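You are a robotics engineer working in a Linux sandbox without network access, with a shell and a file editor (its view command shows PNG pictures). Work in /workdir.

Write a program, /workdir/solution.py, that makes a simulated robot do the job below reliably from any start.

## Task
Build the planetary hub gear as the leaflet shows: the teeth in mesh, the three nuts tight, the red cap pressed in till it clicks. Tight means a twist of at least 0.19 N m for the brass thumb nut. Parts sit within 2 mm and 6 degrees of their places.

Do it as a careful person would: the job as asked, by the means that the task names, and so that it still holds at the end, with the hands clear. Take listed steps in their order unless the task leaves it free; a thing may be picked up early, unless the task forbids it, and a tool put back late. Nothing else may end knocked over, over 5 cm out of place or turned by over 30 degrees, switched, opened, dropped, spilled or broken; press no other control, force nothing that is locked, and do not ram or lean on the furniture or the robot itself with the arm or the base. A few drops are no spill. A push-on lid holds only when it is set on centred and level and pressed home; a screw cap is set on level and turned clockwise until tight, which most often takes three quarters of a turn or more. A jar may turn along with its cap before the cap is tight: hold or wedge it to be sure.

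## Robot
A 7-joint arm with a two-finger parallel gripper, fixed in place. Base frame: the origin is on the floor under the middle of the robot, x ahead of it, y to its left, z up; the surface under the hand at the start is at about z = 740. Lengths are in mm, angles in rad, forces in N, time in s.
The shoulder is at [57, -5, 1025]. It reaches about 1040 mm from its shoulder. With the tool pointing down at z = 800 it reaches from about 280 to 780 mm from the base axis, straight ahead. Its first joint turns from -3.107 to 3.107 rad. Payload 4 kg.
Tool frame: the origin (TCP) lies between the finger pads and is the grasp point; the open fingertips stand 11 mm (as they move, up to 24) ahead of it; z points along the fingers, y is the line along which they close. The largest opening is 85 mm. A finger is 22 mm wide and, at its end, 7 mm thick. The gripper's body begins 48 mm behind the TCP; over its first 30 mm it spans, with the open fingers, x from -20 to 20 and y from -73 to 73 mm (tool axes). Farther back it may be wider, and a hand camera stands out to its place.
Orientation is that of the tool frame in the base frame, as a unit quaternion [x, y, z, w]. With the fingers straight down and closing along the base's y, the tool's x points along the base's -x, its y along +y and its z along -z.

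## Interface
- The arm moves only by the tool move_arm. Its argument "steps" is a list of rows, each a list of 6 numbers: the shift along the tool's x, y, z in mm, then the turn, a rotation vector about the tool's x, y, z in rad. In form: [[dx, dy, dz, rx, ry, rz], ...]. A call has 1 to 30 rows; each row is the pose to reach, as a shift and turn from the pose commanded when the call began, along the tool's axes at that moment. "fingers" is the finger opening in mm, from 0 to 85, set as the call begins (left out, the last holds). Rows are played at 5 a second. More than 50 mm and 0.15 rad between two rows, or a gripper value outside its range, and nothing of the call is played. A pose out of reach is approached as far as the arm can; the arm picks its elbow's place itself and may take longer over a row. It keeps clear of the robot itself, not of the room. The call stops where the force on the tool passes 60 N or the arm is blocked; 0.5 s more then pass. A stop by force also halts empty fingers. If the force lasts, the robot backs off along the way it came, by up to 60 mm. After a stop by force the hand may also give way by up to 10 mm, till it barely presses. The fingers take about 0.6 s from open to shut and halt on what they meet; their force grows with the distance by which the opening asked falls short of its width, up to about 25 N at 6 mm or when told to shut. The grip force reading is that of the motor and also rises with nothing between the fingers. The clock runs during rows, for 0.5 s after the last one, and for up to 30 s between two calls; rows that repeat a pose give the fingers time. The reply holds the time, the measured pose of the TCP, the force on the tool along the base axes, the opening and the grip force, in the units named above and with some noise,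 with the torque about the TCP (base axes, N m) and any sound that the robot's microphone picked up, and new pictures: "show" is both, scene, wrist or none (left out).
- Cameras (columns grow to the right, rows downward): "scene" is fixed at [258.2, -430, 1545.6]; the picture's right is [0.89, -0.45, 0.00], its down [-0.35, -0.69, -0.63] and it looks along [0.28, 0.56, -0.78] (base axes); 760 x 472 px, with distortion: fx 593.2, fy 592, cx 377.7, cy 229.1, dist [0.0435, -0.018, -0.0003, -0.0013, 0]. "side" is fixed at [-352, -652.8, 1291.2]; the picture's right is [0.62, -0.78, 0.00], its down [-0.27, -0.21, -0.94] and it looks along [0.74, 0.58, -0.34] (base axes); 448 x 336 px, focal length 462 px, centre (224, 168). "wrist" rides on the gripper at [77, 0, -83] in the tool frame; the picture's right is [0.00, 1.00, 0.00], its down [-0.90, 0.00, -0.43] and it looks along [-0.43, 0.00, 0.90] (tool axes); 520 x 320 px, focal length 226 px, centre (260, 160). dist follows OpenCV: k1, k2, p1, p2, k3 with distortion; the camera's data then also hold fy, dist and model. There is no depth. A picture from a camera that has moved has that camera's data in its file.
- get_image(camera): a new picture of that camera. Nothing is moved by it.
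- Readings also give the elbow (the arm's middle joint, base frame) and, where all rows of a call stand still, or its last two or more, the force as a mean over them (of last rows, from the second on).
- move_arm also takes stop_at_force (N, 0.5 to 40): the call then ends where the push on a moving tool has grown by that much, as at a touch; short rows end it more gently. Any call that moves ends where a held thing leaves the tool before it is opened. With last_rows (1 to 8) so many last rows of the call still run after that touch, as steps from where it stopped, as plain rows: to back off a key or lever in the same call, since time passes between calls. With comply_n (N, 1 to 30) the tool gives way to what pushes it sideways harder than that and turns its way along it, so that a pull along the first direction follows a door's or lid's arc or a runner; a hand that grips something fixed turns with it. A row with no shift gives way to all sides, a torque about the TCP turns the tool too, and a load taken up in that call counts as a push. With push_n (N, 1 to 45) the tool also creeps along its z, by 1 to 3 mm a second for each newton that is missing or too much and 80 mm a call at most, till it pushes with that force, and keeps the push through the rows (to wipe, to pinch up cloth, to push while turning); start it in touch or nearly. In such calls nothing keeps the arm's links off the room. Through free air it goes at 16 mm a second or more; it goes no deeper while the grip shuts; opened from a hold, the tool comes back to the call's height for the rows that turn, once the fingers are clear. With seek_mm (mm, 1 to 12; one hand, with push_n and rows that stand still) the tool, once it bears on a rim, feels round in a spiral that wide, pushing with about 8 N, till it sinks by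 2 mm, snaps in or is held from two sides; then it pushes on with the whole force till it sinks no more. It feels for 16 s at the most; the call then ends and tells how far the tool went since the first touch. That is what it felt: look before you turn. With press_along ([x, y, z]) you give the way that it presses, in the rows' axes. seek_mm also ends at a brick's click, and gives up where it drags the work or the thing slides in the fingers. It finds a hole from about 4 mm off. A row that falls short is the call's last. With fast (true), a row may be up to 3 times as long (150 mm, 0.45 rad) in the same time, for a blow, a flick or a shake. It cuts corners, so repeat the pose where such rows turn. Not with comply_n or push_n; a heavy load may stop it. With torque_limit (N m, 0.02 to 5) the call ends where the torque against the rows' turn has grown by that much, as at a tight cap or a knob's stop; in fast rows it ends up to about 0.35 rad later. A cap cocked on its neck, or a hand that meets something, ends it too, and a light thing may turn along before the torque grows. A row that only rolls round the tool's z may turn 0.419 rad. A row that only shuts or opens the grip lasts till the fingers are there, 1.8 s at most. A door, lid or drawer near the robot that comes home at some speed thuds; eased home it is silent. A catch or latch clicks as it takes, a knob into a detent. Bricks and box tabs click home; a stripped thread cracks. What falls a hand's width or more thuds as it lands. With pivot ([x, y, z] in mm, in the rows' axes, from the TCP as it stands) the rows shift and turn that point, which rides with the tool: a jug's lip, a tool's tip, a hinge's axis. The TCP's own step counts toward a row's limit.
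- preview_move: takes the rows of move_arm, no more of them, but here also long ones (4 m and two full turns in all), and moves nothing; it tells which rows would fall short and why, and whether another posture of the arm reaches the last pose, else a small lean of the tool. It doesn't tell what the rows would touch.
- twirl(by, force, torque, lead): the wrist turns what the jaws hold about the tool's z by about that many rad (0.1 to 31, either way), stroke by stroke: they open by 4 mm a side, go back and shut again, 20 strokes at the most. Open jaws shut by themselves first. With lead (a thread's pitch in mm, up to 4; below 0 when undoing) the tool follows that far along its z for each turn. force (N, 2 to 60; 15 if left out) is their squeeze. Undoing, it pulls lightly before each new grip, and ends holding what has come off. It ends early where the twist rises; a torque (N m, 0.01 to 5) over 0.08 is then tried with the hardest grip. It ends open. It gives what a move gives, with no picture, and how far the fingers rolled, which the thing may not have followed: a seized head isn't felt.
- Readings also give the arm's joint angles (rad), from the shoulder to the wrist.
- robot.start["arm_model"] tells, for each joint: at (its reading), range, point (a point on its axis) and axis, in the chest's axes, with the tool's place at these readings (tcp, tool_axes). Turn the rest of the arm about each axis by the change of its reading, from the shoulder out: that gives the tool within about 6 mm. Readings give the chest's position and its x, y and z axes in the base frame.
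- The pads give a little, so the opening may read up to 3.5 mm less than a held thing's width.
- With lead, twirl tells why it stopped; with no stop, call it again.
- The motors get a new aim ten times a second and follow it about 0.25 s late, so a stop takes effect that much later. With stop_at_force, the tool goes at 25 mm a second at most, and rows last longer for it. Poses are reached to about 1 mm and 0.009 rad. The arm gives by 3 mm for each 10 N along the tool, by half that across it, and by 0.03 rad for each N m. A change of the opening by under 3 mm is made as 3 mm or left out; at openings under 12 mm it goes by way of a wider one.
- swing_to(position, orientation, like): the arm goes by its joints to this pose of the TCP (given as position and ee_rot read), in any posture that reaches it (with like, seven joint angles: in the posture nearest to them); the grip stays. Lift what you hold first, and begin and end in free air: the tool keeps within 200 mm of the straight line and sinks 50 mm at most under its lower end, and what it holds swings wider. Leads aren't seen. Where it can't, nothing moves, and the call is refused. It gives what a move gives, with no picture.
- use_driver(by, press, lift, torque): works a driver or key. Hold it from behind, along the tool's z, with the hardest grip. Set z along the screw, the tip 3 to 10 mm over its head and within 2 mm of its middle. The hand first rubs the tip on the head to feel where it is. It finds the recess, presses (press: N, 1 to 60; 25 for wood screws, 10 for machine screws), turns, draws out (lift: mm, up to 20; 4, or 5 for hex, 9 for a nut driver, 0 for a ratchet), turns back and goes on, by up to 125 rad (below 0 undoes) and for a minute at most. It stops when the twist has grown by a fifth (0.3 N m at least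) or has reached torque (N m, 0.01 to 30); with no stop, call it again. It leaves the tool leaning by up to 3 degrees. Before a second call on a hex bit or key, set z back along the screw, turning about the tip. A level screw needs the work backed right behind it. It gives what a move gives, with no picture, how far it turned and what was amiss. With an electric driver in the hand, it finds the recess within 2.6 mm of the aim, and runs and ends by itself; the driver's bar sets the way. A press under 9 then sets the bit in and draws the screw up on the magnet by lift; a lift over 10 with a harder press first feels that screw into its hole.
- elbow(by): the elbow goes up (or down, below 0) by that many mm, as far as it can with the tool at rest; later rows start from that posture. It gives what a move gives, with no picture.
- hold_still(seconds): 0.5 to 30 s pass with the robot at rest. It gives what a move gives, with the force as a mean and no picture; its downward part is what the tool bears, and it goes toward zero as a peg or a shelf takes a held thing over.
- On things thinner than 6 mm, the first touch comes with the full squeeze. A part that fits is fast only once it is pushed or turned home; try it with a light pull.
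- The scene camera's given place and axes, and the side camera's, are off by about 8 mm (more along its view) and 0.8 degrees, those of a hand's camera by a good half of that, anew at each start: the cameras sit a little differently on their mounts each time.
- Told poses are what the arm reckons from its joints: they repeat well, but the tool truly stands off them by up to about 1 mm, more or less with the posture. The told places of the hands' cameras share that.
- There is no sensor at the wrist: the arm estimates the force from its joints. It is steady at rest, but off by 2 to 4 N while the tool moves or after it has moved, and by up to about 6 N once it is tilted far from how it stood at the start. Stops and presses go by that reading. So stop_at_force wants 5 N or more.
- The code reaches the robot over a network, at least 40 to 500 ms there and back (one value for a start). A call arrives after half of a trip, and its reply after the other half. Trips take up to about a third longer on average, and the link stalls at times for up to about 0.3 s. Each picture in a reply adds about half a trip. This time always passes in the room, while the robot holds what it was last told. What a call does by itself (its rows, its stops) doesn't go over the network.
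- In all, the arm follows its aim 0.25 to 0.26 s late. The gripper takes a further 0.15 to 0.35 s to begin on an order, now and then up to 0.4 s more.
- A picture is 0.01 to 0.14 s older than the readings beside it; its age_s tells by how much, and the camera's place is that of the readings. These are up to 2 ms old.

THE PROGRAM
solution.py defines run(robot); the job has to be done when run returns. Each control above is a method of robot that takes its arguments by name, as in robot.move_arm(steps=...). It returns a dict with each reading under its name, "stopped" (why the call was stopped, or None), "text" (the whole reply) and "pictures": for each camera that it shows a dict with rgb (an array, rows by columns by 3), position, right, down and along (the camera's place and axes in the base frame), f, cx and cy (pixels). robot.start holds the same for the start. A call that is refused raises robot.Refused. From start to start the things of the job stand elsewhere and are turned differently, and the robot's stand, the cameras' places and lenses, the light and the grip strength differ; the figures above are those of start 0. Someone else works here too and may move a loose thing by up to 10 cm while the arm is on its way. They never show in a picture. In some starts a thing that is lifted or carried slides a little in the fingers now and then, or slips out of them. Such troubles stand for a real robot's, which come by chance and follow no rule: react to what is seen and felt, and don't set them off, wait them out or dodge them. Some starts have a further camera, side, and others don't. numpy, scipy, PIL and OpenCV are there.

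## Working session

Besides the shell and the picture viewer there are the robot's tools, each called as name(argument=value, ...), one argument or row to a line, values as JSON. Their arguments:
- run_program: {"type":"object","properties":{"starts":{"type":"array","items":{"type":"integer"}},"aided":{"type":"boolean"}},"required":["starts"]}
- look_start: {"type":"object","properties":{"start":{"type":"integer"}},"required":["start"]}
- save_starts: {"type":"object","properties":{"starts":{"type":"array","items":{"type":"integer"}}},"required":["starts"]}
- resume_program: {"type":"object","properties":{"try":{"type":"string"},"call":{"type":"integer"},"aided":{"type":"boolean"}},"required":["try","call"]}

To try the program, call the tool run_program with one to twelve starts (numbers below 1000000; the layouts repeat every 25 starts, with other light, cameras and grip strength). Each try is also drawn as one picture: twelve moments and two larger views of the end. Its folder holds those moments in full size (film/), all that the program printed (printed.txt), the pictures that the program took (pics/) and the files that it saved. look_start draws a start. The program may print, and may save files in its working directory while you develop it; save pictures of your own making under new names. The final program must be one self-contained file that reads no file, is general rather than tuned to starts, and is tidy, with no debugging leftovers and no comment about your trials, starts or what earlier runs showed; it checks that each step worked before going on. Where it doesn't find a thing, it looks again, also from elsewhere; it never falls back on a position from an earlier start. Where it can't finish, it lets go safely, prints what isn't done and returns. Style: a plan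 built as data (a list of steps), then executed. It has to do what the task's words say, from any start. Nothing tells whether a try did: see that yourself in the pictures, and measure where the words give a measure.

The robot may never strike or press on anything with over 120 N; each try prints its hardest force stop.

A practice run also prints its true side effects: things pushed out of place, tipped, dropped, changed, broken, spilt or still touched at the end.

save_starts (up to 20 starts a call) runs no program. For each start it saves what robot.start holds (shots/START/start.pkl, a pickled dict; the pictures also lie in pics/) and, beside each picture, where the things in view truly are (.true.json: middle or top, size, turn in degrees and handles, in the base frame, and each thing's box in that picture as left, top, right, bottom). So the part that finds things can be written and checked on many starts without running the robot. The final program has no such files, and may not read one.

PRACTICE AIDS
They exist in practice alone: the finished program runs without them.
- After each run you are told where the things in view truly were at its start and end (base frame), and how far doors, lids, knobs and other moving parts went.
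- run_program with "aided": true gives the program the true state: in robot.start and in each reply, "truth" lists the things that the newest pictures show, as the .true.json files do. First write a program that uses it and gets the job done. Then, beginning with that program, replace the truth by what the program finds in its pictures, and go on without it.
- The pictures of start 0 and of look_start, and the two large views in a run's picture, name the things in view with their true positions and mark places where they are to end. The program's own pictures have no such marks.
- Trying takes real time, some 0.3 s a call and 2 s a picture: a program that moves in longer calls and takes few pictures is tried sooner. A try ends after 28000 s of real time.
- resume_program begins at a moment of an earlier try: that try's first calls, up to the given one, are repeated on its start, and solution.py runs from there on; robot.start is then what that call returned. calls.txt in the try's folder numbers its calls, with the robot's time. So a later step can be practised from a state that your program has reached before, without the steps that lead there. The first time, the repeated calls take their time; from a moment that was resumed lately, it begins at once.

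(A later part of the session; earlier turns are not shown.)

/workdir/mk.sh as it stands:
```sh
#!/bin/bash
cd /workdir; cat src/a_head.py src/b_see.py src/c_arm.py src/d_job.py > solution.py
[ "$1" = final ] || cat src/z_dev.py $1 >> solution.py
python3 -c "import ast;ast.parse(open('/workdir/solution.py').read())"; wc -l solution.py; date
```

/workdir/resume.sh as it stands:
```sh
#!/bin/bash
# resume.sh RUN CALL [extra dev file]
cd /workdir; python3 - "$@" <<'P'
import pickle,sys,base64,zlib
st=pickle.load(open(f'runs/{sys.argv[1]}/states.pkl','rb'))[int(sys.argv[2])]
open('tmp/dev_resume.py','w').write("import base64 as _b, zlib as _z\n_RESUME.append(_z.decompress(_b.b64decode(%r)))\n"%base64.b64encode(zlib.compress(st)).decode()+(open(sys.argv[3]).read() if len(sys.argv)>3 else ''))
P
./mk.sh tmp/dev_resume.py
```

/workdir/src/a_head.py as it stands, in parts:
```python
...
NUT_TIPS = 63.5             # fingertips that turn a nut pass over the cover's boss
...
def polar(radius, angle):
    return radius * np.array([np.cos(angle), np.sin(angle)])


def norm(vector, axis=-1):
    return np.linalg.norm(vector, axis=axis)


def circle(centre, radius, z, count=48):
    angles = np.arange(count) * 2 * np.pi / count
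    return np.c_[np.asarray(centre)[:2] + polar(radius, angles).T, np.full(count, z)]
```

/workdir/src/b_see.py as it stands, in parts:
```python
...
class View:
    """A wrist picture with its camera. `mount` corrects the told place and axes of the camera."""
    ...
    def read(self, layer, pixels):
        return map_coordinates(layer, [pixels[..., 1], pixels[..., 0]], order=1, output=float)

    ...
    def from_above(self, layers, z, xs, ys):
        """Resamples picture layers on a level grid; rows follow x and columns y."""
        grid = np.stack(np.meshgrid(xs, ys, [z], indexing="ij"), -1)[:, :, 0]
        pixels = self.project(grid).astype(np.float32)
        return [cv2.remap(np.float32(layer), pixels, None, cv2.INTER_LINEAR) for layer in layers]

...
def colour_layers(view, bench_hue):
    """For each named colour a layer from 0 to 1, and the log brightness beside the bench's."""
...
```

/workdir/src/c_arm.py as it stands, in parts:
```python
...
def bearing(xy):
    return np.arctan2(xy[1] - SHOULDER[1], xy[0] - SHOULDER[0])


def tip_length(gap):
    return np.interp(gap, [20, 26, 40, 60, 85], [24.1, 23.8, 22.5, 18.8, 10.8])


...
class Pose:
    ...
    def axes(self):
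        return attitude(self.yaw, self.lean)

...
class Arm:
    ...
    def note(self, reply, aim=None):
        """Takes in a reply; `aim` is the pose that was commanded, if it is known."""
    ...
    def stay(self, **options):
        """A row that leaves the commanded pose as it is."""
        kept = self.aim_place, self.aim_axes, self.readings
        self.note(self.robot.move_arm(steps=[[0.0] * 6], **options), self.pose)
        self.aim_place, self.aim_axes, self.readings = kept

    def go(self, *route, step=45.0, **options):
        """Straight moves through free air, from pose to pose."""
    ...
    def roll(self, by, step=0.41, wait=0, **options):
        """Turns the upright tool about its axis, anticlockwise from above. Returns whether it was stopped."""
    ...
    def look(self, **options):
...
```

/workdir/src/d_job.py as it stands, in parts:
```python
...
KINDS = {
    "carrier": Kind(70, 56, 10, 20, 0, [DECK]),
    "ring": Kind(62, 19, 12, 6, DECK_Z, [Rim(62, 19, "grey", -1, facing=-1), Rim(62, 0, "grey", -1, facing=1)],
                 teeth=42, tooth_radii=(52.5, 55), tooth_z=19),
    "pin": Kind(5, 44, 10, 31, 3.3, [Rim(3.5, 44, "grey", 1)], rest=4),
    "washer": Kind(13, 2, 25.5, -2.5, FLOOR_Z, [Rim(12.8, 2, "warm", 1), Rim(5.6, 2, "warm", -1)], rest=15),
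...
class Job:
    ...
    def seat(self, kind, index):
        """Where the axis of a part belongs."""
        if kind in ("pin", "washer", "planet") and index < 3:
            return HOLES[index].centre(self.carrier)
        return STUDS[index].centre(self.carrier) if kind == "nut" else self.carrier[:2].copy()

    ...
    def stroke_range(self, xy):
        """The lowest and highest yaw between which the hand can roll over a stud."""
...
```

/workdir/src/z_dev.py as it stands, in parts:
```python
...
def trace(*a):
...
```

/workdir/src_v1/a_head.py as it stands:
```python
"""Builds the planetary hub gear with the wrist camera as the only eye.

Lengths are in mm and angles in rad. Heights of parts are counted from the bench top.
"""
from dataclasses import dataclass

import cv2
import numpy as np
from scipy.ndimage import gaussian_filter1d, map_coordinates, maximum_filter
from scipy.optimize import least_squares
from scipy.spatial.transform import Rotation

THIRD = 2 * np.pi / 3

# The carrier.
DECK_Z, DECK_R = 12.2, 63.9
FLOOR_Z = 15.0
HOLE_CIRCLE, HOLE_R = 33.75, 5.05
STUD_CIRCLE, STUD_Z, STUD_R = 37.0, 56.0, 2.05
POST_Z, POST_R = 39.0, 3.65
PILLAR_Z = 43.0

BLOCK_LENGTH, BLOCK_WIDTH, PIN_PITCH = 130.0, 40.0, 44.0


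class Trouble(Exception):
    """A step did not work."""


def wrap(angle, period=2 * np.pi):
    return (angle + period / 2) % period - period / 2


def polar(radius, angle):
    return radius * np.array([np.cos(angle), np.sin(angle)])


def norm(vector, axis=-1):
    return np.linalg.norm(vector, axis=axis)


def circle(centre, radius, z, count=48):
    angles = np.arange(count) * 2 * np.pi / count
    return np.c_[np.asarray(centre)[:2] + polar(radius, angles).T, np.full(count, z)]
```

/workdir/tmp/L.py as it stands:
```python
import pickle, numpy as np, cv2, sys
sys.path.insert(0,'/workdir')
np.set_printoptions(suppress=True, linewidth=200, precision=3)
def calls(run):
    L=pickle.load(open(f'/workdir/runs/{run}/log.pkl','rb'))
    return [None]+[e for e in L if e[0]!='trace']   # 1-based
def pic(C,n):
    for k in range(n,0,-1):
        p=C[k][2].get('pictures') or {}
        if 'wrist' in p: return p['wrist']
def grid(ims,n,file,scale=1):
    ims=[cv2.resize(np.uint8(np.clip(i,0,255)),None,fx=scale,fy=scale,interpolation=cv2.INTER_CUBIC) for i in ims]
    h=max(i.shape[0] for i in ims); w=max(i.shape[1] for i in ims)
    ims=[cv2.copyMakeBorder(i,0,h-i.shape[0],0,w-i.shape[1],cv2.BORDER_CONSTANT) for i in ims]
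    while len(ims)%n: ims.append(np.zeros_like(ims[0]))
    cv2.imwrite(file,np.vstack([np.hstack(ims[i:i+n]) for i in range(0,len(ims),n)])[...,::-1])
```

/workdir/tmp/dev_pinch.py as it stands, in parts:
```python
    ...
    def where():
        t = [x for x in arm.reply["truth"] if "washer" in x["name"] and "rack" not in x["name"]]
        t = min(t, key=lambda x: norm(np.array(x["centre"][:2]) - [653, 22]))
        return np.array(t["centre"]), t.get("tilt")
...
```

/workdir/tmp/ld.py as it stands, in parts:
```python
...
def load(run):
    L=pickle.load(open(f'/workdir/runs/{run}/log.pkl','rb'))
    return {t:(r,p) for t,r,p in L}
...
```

View /workdir/tmp/g.png

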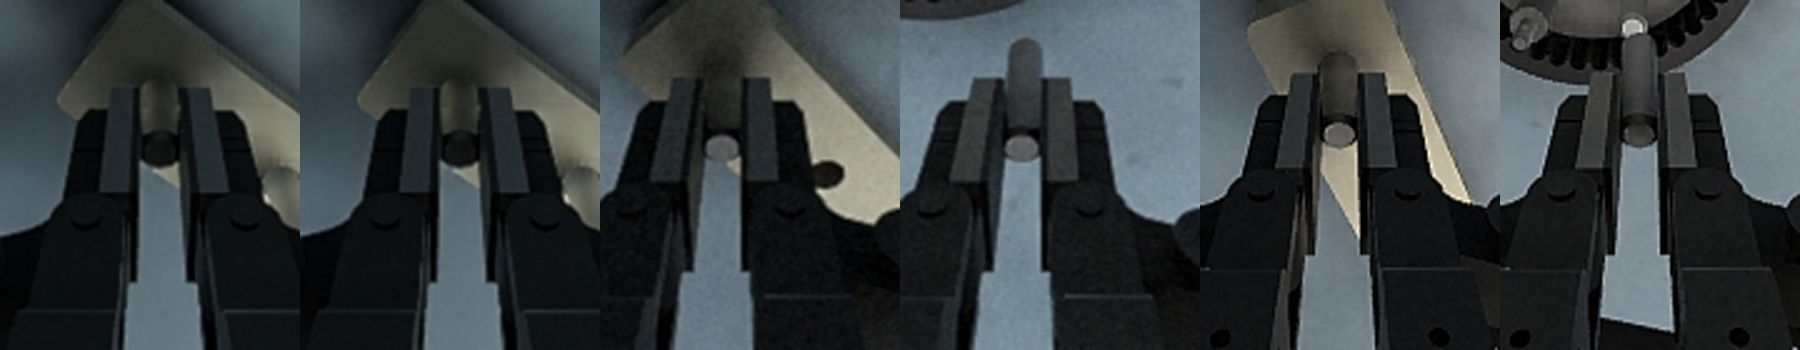

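```bash
cd /workdir; python3 - <<'E'
import glob,re,collections,numpy as np
D=collections.defaultdict(list);Lw=collections.defaultdict(list);S=collections.defaultdict(list)
for f in sorted(glob.glob('runs/010_*/trace.txt')):
    first=None
    for l in open(f):
        if '] grip ' in l: first='x'
        m=re.match(r'\[(\d+)\] inhand (\w+) \[(.*?)\] (\S+) (\S+)',l)
        if m:
            v=np.array(m[3].split(),float)
            if first is not None and not isinstance(first,str):
                D[m[2]].append((v[0],float(m[5])))
                if abs(v[0])>1.2 or float(m[5])<.6:
                    if m[2] not in('pin','ring'): print(f.split('/')[1],l.strip())
            first=v
        m=re.match(r'\[(\d+)\] lowered (\w+) (\S+)',l)
        if m: Lw[m[2]].append(float(m[3]))
        m=re.match(r'\[(\d+)\] seat (\w+) \d \[(.*?)\] (\S+)',l)
        if m: S[m[2]].append((round(float(np.hypot(*np.array(m[3].split(),float))),1),float(m[4])))
for k in D: print(k,len(D[k]),np.mean(D[k],0).round(2),np.std(D[k],0).round(2))
for k in Lw: print('low',k,sorted(Lw[k]))
for k in S: print('seat',k,'max off',sorted(s[0] for s in S[k])[-3:],'min share',sorted(s[1] for s in S[k])[:6])
E
grep -h "\] carrier \[" runs/010*/trace.txt | awk '{print $NF}' | sort -n | head -12 | tr '\n' ' '; cd tmp; python3 - <<'E'
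from L import *
C=calls('010_start4')
for k in range(214,220): r=C[k][2]; print(k,r['position'],r['joint angles'],r['elbow'],C[k][1].get('steps'))
E
```

```text
010_start2 [416] inhand cap [-1.26  0.37] 0.0 0.71 29.6
010_start8 [380] inhand cap [-1.78  0.51] 0.0 0.6 30.1
ring 8 [1.25 0.73] [1.54 0.19]
pin 23 [-0.52  0.61] [1.27 0.15]
washer 28 [0.3  0.93] [0.26 0.1 ]
planet 21 [-0.33  0.95] [0.32 0.04]
sun 7 [-0.39  0.95] [0.26 0.04]
cover 5 [-0.26  0.75] [0.27 0.06]
nut 11 [-0.06  0.79] [0.35 0.1 ]
cap 3 [-1.14  0.7 ] [0.58 0.07]
low ring [-0.7, -0.49, -0.25, -0.23, 0.09, 0.15, 0.57, 1.34, 2.5, 2.81, 4.91]
low pin [-4.1, -0.9, -0.7, -0.6, -0.5, -0.5, -0.5, -0.5, -0.5, -0.5, -0.4, -0.4, -0.4, -0.4, -0.4, -0.3, -0.3, -0.3, -0.3, -0.3, -0.1, 0.0, 0.0, 0.6, 10.4, 10.5]
low washer [-2.2, -2.1, -2.1, -2.0, -2.0, -1.9, -1.9, -1.8, -1.8, -1.7, -1.7, -1.7, -1.7, -1.6, -1.6, -1.6, -1.5, -1.5, -1.5, -1.5, -1.4, -1.4, -1.4, -1.1, -1.1, -1.1, -0.7, -0.6]
low planet [-0.5, -0.4, -0.4, -0.3, -0.3, -0.2, -0.2, -0.2, -0.2, -0.2, -0.2, -0.1, -0.1, -0.1, -0.1, -0.0, -0.0, -0.0, 0.0, 0.0, 0.3, 11.9, 12.7]
low sun [-0.4, -0.3, -0.2, -0.1, -0.1, 0.2, 13.0, 13.3, 13.3, 13.4]
low cover [-0.5, -0.5, -0.4, -0.2, 0.2]
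low cap [0.3, 2.3, 2.7, 4.1, 5.0, 6.3]
seat ring max off [0.7, 1.0, 1.1] min share [0.5, 0.52, 0.53, 0.56, 0.57, 0.65]
seat pin max off [0.9, 1.1, 1.1] min share [0.7, 0.7, 0.7, 0.75, 0.75, 0.8]
seat washer max off [0.8, 0.9, 1.0] min share [0.51, 0.52, 0.53, 0.57, 0.59, 0.59]
seat planet max off [0.8, 0.9, 0.9] min share [0.73, 0.73, 0.73, 0.77, 0.77, 0.77]
seat sun max off [0.3, 0.4, 0.6] min share [0.96, 1.0, 1.0, 1.0, 1.0, 1.0]
seat cover max off [0.4, 0.5, 0.9] min share [0.57, 0.61, 0.69, 0.77, 0.84]
seat nut max off [1.7, 1.9, 2.1] min share [0.59, 0.69, 0.69, 0.7, 0.71, 0.74]
seat cap max off [0.7, 0.9, 1.0] min share [0.54, 0.56, 0.7]
0.49 0.52 0.52 0.55 0.56 0.61 0.61 0.63 0.63 0.63 0.64 0.64 214 [698.0, 671.7, 784.7] [0.764, 1.405, -0.241, 0.456, 0.332, 0.548, -0.117] [362.9, 283.0, 1095.9] (4, [-25.5234, -0.0019, 38.2883, -0.0003, 0.0009, -0.0008])
215 [698.2, 672.0, 770.5] [0.764, 1.428, -0.237, 0.449, 0.332, 0.531, -0.119] [364.1, 283.9, 1086.1] (5, [-9.9569, -0.0772, 10.8145, 0.0002, 0.0003, -0.0001])
216 [698.1, 671.9, 771.0] [0.764, 1.428, -0.239, 0.449, 0.33, 0.532, -0.117] [364.0, 284.2, 1086.9] (1, [0.0, 0.0, 0.0, 0.0, 0.0, 0.0])
217 [695.2, 669.7, 771.7] [0.764, 1.421, -0.241, 0.447, 0.326, 0.559, -0.113] [364.1, 284.2, 1089.1] (5, [12.37, -0.0624, -13.2684, 0.0002, 0.0003, -0.0001])
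218 [695.3, 669.5, 771.5] [0.764, 1.422, -0.243, 0.447, 0.326, 0.559, -0.112] [364.1, 284.2, 1089.1] (1, [0.0, 0.0, 0.0, 0.0, 0.0, 0.0])
219 [694.5, 669.5, 772.7] [0.766, 1.419, -0.237, 0.445, 0.321, 0.564, -0.112] [363.0, 285.1, 1089.9] (2, [14.6658, 0.0303, -10.6388, -0.0001, 0.0219, -0.0022])
```

```bash
cd /workdir; cat > tmp/dev_nut.py <<'E'

def _run(robot):
    job = Job(robot); trace("JOB", job); arm = job.arm
    xy = job.seat("nut", 0); nut = KINDS["nut"]
    def state():
        arm.look()
        t = min((x for x in arm.reply["truth"] if "nut" in x["name"]), key=lambda x: norm(np.array(x["centre"][:2]) - xy))
        c = [x for x in arm.reply["truth"] if x["name"] == "planet carrier"]
        return t["centre"], t["yaw"], c and c[0]["yaw"]
    def probe(sign, n, step):
        arm.stay(fingers=0); out = [arm.reply["ft_torque"][2]]
        for _ in range(n):
            arm.roll(sign * step); out.append(arm.reply["ft_torque"][2])
        arm.stay(fingers=32); out.append(arm.reply["ft_torque"][2])
        trace("probe", sign, out, state())
    low, high = job.stroke_range(xy)
    arm.stay(fingers=31.3)
    work = np.r_[xy, job.floor + NUT_TIPS + tip_length(nut.width)]
    arm.go(Pose(work, arm.pose.yaw))
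    for _ in range(5):
        arm.roll(high - arm.pose.yaw, wait=3, fingers=31.3)
        stopped = arm.roll(low - high, wait=3, fingers=nut.width - 3.5, torque_limit=0.4)
        trace("stroke", stopped, round(high - arm.pose.yaw, 2), arm.gap, arm.reply["gripper_force"], arm.reply["ft_torque"][2])
    arm.stay(fingers=31.3); arm.roll(bearing(xy) + 0.5 - arm.pose.yaw); arm.go(Pose(work, arm.pose.yaw))
    trace("run down", state())
    for k in range(2):
        r = robot.twirl(by=12, force=20, torque=0.26, lead=1.0); arm.note(r)
        trace("twirl", r["text"].split("chest axes")[-1][60:], state())
        arm.go(Pose(work, arm.pose.yaw))
    arm.roll(bearing(xy) + 0.5 - arm.pose.yaw); arm.go(Pose(work, arm.pose.yaw))
    probe(-1, 20, 0.03)
    probe(-1, 4, 0.03)
    probe(1, 20, 0.03)
E
./resume.sh 010_start2 273 tmp/dev_nut.py
```

```text
1268 solution.py
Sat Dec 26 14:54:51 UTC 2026
```

resume_program(
  try="010_start2",
  call=286,
  aided=true,
)

```text
start 2: the program ran to its end; ended at 866 s after 77 calls; force stops 0; side effects: none; picture: runs/014_start2/film.png
truly, at the start (base frame, mm): planet carrier middle [454.0, 164.0, 768.0], turned 16.0 degrees; black ring gear middle [740.0, 342.0, 749.0], turned 128.0 degrees; planet pin middle [556.0, 394.0, 766.0], turned -119.0 degrees; planet gear middle [761.0, -45.0, 752.0], turned -129.0 degrees; planet pin middle [534.0, 355.0, 766.0], turned -119.0 degrees; planet gear middle [646.0, 78.0, 752.0], turned -174.0 degrees; planet pin middle [513.0, 317.0, 766.0], turned -119.0 degrees; planet gear middle [678.0, -159.0, 752.0], turned -177.0 degrees; bronze thrust washer middle [609.0, 9.0, 756.0], turned -100.0 degrees; bronze thrust washer middle [601.0, -36.0, 756.0],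 turned -100.0 degrees; bronze thrust washer middle [592.0, -82.0, 756.0], turned -100.0 degrees; bronze thrust washer middle [584.0, -127.0, 756.0], turned -100.0 degrees; sun gear middle [723.0, 159.0, 752.0], turned -146.0 degrees; blue carrier cover middle [693.0, 539.0, 749.0], turned 86.0 degrees; brass thumb nut middle [521.0, -76.0, 751.0], turned 81.0 degrees; brass thumb nut middle [514.0, -139.0, 751.0], turned -96.0 degrees
truly, at the end (base frame, mm): planet carrier middle [456.0, 165.0, 768.0], turned 14.0 degrees; black ring gear middle [456.0, 165.0, 761.0], turned 92.0 degrees; planet pin middle [488.0, 155.0, 765.0], turned -129.0 degrees; planet gear middle [448.0, 198.0, 769.0], turned -86.0 degrees; planet gear middle [431.0, 142.0, 769.0], turned -159.0 degrees; planet pin middle [448.0, 198.0, 765.0], turned -120.0 degrees; planet gear middle [488.0, 156.0, 769.0], turned -134.0 degrees; bronze thrust washer middle [431.0, 141.0, 756.0], turned -72.0 degrees; bronze thrust washer middle [488.0, 155.0, 756.0], turned -71.0 degrees; bronze thrust washer middle [448.0, 198.0, 756.0], turned -55.0 degrees; bronze thrust washer middle [455.0, 165.0, 756.0], turned -73.0 degrees; sun gear middle [456.0, 165.0, 769.0], turned -138.0 degrees; blue carrier cover middle [456.0, 165.0, 791.0], turned 14.0 degrees; brass thumb nut middle [420.0, 175.0, 799.0], turned 94.0 degrees; brass thumb nut middle [514.0, -139.0, 751.0], turned -96.0 degrees; brass thumb nut middle [622.0, -229.0, 751.0], turned 175.0 degrees
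[]
```

```bash
cd /workdir; cat runs/014_start2/trace.txt | cut -c1-420
```

```text
[4] stroke False 6.0 24.0 6.1 0.03
[6] stroke False 6.0 24.0 19.3 0.1
[8] stroke False 6.0 24.0 19.6 0.19
[10] stroke False 6.0 24.0 19.4 -0.08
[12] stroke False 6.0 24.4 20.3 0.09
[16] run down ([420.0, 175.0, 800.0], 76.0, 14.0)
[17] STOPPED the twist at the wrist rose to the torque asked for
[18] twirl s rolled: 5.829 | strokes: 4 | stopped: the twist at the wrist rose to the torque asked for ([420.0, 175.0, 799.0], 95.0, 14.0)
[21] twirl s rolled: 8.727 | strokes: 6 ([420.0, 175.0, 799.0], 91.0, 14.0)
[47] probe -1 [-0.09, -0.13, -0.02, -0.16, -0.01, 0.11, 0.13, 0.16, -0.03, 0.01, 0.07, 0.0, -0.15, 0.04, 0.38, 0.15, 0.21, -0.06, -0.03, -0.08, 0.11, 0.06] ([420.0, 175.0, 799.0], 90.0, 14.0)
[54] probe -1 [0.01, 0.1, 0.05, 0.22, 0.13, -0.05] ([420.0, 175.0, 799.0], 89.0, 14.0)
[77] probe 1 [-0.03, -0.19, -0.29, -0.39, -0.38, -0.34, -0.28, -0.39, -0.32, -0.29, -0.19, -0.23, -0.08, -0.07, -0.15, 0.06, 0.05, -0.07, -0.04, -0.08, -0.08, 0.01] ([420.0, 175.0, 799.0], 94.0, 14.0)
```

```bash
cd /workdir; mkdir -p src_v2; cp src/*.py src_v2/; cat > src/b_outline.py <<'E'
def plan_spectra(view, colour, z, xs, ys):
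    """On a level plane: where a colour shows, and edges with their doubled direction; as Fourier spectra."""
    logs = np.log(view.rgb + 8)
    channels = [logs[..., 1], 3 * (logs[..., 0] - logs[..., 1]), 3 * (logs[..., 2] - logs[..., 1])]
    usable, colour, *channels = view.from_above([cv2.erode(view.open, np.ones((5, 5)), borderValue=0), colour, *channels], z, xs, ys)
    edges = sum(slope_of(channel) ** 2 for channel in channels)
    edges *= usable / (abs(edges) + 0.06 * np.sqrt(abs(edges)) + 1e-9)
    return np.fft.rfft2([colour * usable, edges.real, edges.imag])


def slope_of(image):
    down, across = np.gradient(cv2.GaussianBlur(image, (0, 0), 1.0))
    return down + 1j * across


def outline_spectra(view, kind, middle, axis, pitch, size):
    """The filters that answer to a part's outline on the level plane through its middle."""
    spokes = circle((0, 0), 1.0, 0.0, 24)[:, :2] @ null_space([axis]).T

    def drawn(radius, *heights):
        rays = np.vstack([middle + (z - kind.height / 2) * axis + radius * spokes for z in heights]) - view.place
        flat = view.place[:2] - middle[:2] + rays[:, :2] * (middle[2] - view.place[2]) / rays[:, 2:]
        corners = cv2.convexHull(np.int32((flat[:, ::-1] / pitch + size // 2) * 48 + 16))
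        return cv2.fillConvexPoly(np.zeros((3 * size, 3 * size), np.float32), corners, 1.0, shift=4)

    body = np.max([drawn(*cylinder) for cylinder in kind.profile], 0)
    if kind.bore:
        body *= 1 - drawn(kind.bore, 0) * drawn(kind.bore, kind.height)
    body = cv2.resize(body, (size, size), interpolation=cv2.INTER_AREA)
    halo = cv2.GaussianBlur(body, (0, 0), max(2.5 / pitch, 1.5)) * (1 - body)
    slope = slope_of(body)
    edges = slope ** 2 / (abs(slope) + 1e-9) / abs(slope).sum()
    filters = [body / body.sum() - 0.6 * halo / halo.sum(), 1.5 * edges.real, 1.5 * edges.imag]
    return np.fft.rfft2(np.fft.ifftshift(filters, (1, 2))).conj()


def match_outline(views, colours, kind, middle, axes, reach, heights, floor, solids, size=96):
    """Tries a part at every place near `middle`, with each of the axes, clear of the bench and of solids.

    Returns the best score, with its middle and axis.
    """
    pitch = 2 * (reach + 1.25 * np.hypot(kind.radius, kind.height / 2) + 4) / size
    offsets = (np.arange(size) - size // 2) * pitch
    xs, ys = middle[0] + offsets, middle[1] + offsets
    places = np.stack(np.meshgrid(xs, ys, indexing="ij"), -1)
    inside = norm(places[:, :, None] - solids[:, :2]) < solids[:, 2]
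    ground = np.where(inside, solids[:, 3], floor).max(2, initial=floor)
    allowed = (norm(places - middle[:2]) <= reach) & (heights[:, None, None] > ground)
    plans = np.array([[plan_spectra(v, c, z, xs, ys) for v, c in zip(views, colours)] for z in heights], np.complex64)
    best = (-9.0, middle, axes[0])
    for axis in axes:
        filters = np.array([outline_spectra(view, kind, middle, axis, pitch, size) for view in views], np.complex64)
        above = heights - kind.depth(axis) - floor
        scores = np.fft.irfft2((plans * filters).sum((1, 2))) / len(views) + 0.06 * (abs(above) < 3)[:, None, None]
        scores[~allowed | (above < -3)[:, None, None]] = -9
        level, *cell = np.unravel_index(scores.argmax(), scores.shape)
        if scores.max() > best[0]:
            best = (float(scores.max()), np.r_[places[tuple(cell)], heights[level]], axis)
    return best


def directions(spacing):
    """Unit vectors in all directions, about so far apart."""
    return np.array([[*polar(np.sin(tilt), turn), np.cos(tilt)]
                     for tilt in np.linspace(0, np.pi, 2 * round(np.pi / 2 / spacing) + 1)
                     for turn in np.linspace(0, 2 * np.pi, max(1, round(2 * np.pi * np.sin(tilt) / spacing)), False)])


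def fit_outline(views, colours, kind, near, floor, solids):
    """The score, middle and axis of a part that lies anyhow near a place."""
    coarse, fine = directions(0.39), directions(0.085)
    coarse = coarse[coarse[:, 2] >= kind.least_upright]
    middle = np.r_[near, floor + 15]
    _, middle, _ = match_outline(views, colours, kind, middle, coarse, 60, floor + np.arange(1.0, 85, 4), floor, solids)
    _, middle, axis = match_outline(views, colours, kind, middle, coarse, 12, middle[2] + np.arange(-15, 15.1, 2.5), floor, solids)
    return match_outline(views, colours, kind, middle, fine[fine @ axis > 0.96], 5, middle[2] + np.arange(-4, 4.1), floor, solids)


E
cat > tmp/t_out.py <<'E'
from L import *
import time
from scipy.linalg import null_space
exec(open('/workdir/src/a_head.py').read()+open('/workdir/src/b_see.py').read()+open('/workdir/src/b_outline.py').read())
@dataclass
class K:
    radius: float; height: float; profile: list; bore: float; colour: str; least_upright: float=-1
    def depth(s, axis): return max(r*np.hypot(*axis[:2]) - (z-s.height/2)*axis[2] for r,*zs in s.profile for z in zs)
KS={'pin':K(5,44,[(5,0,44)],0,'steel',-.01),'washer':K(13,2,[(13,0,2)],5.6,'yellow',-.01),'planet':K(21,24,[(19.5,0,14),(10,14,24)],5.3,'steel'),
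 'sun':K(17,24,[(15.7,0,14),(9.3,14,24)],5.3,'yellow'),'nut':K(12.5,22,[(7,0,12),(12.3,12,22)],0,'yellow'),'cap':K(15,18,[(10.5,0,6),(15,6,14.5),(12.5,14.5,18)],0,'red')}
data=pickle.load(open('fall.pkl','rb'))
n=0
for d in data:
    if len(d['views'])<4: continue
    n+=1
    if d['kind'] in('washer','pin') and n%3: continue
    views=[View(r['pictures']['wrist'],d['mount']) for r in d['views'][1:]]
    kind=KS[d['kind']]; c=np.array(d['truth'][0])
    for v in views: v.open[205:,190:330]=0
    cols=[colour_layers(v,d['hue'])[kind.colour] for v in views]
    t=time.time()
    s,m,a=fit_outline(views,cols,kind,c[:2]+[25,-20],d['floor'],np.zeros((0,4)))
    other=[k for k in KS if k!=d['kind'] and KS[k].colour==kind.colour]
    o=[(k,round(fit_outline(views,cols,KS[k],c[:2]+[25,-20],d['floor'],np.zeros((0,4)))[0],2)) for k in other] if n%2 else ''
    print(d['run'],d['kind'],round(s,2),(m-c).round(1),'tilt',round(np.degrees(np.arccos(a[2]))),d['truth'][1],'head',round(np.degrees(np.arctan2(a[1],a[0]))),d['truth'][2],o,round(time.time()-t,1))
E
cd tmp; python3 t_out.py
```

```text
012_start0 washer 2.2 [-0.8  0.1  0.7] tilt 0 0 head 0 -122.0 [('sun', 0.91), ('nut', 1.98)] 4.2
012_start0 sun 1.35 [ 3.2 -1.1  4.7] tilt 135 180 head -35 -33.0  1.8
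012_start11 pin 1.3 [ 0.8 -0.8 -1.6] tilt 90 90 head 107 17.0 [('planet', 0.46)] 3.0
012_start11 nut 2.16 [ 0.3 -0.6 -0.6] tilt 90 90 head -92 -2.0 [('washer', 1.29), ('sun', 1.27)] 4.5
012_start11 nut 2.11 [34.6 -4.1  0.4] tilt 90 90 head -44 -140.0  1.5
012_start12 washer 2.2 [-0.1  0.1  0.9] tilt 5 0 head 120 -103.0 [('sun', 0.97), ('nut', 1.99)] 4.3
012_start14 washer 2.22 [-0.1  0.6  0.7] tilt 5 0 head 180 -42.0  1.2
012_start14 pin 1.24 [2.1 0.1 1.2] tilt 80 90 head 123 -146.0 [('planet', 0.52)] 2.7
012_start15 washer 2.22 [-0.1 -0.6 -0.4] tilt 5 0 head 180 -114.0  1.1
012_start15 nut 2.09 [-0.5 -0.6 -0.4] tilt 90 90 head -107 160.0 [('washer', 1.33), ('sun', 1.21)] 4.1
012_start15 nut 2.1 [-0.5 -0.6 -0.4] tilt 90 90 head -107 160.0  1.5
012_start2 washer 2.19 [-0.1 -0.6  0.7] tilt 5 0 head 120 -69.0  1.2
012_start2 pin 0.97 [ -6.7 -44.9 -12.8] tilt 75 0 head -122 -114.0 [('planet', 1.04)] 2.8
012_start5 pin 1.15 [ 0.   0.8 -1.2] tilt 90 90 head 165 -104.0  1.3
012_start5 nut 2.14 [ 0.3  0.6 -0.2] tilt 70 66 head 167 -161.0  1.6
012_start9 washer 2.22 [ 0.4 -0.6 -0.5] tilt 5 0 head 60 -125.0 [('sun', 0.93), ('nut', 2.0)] 4.4
```

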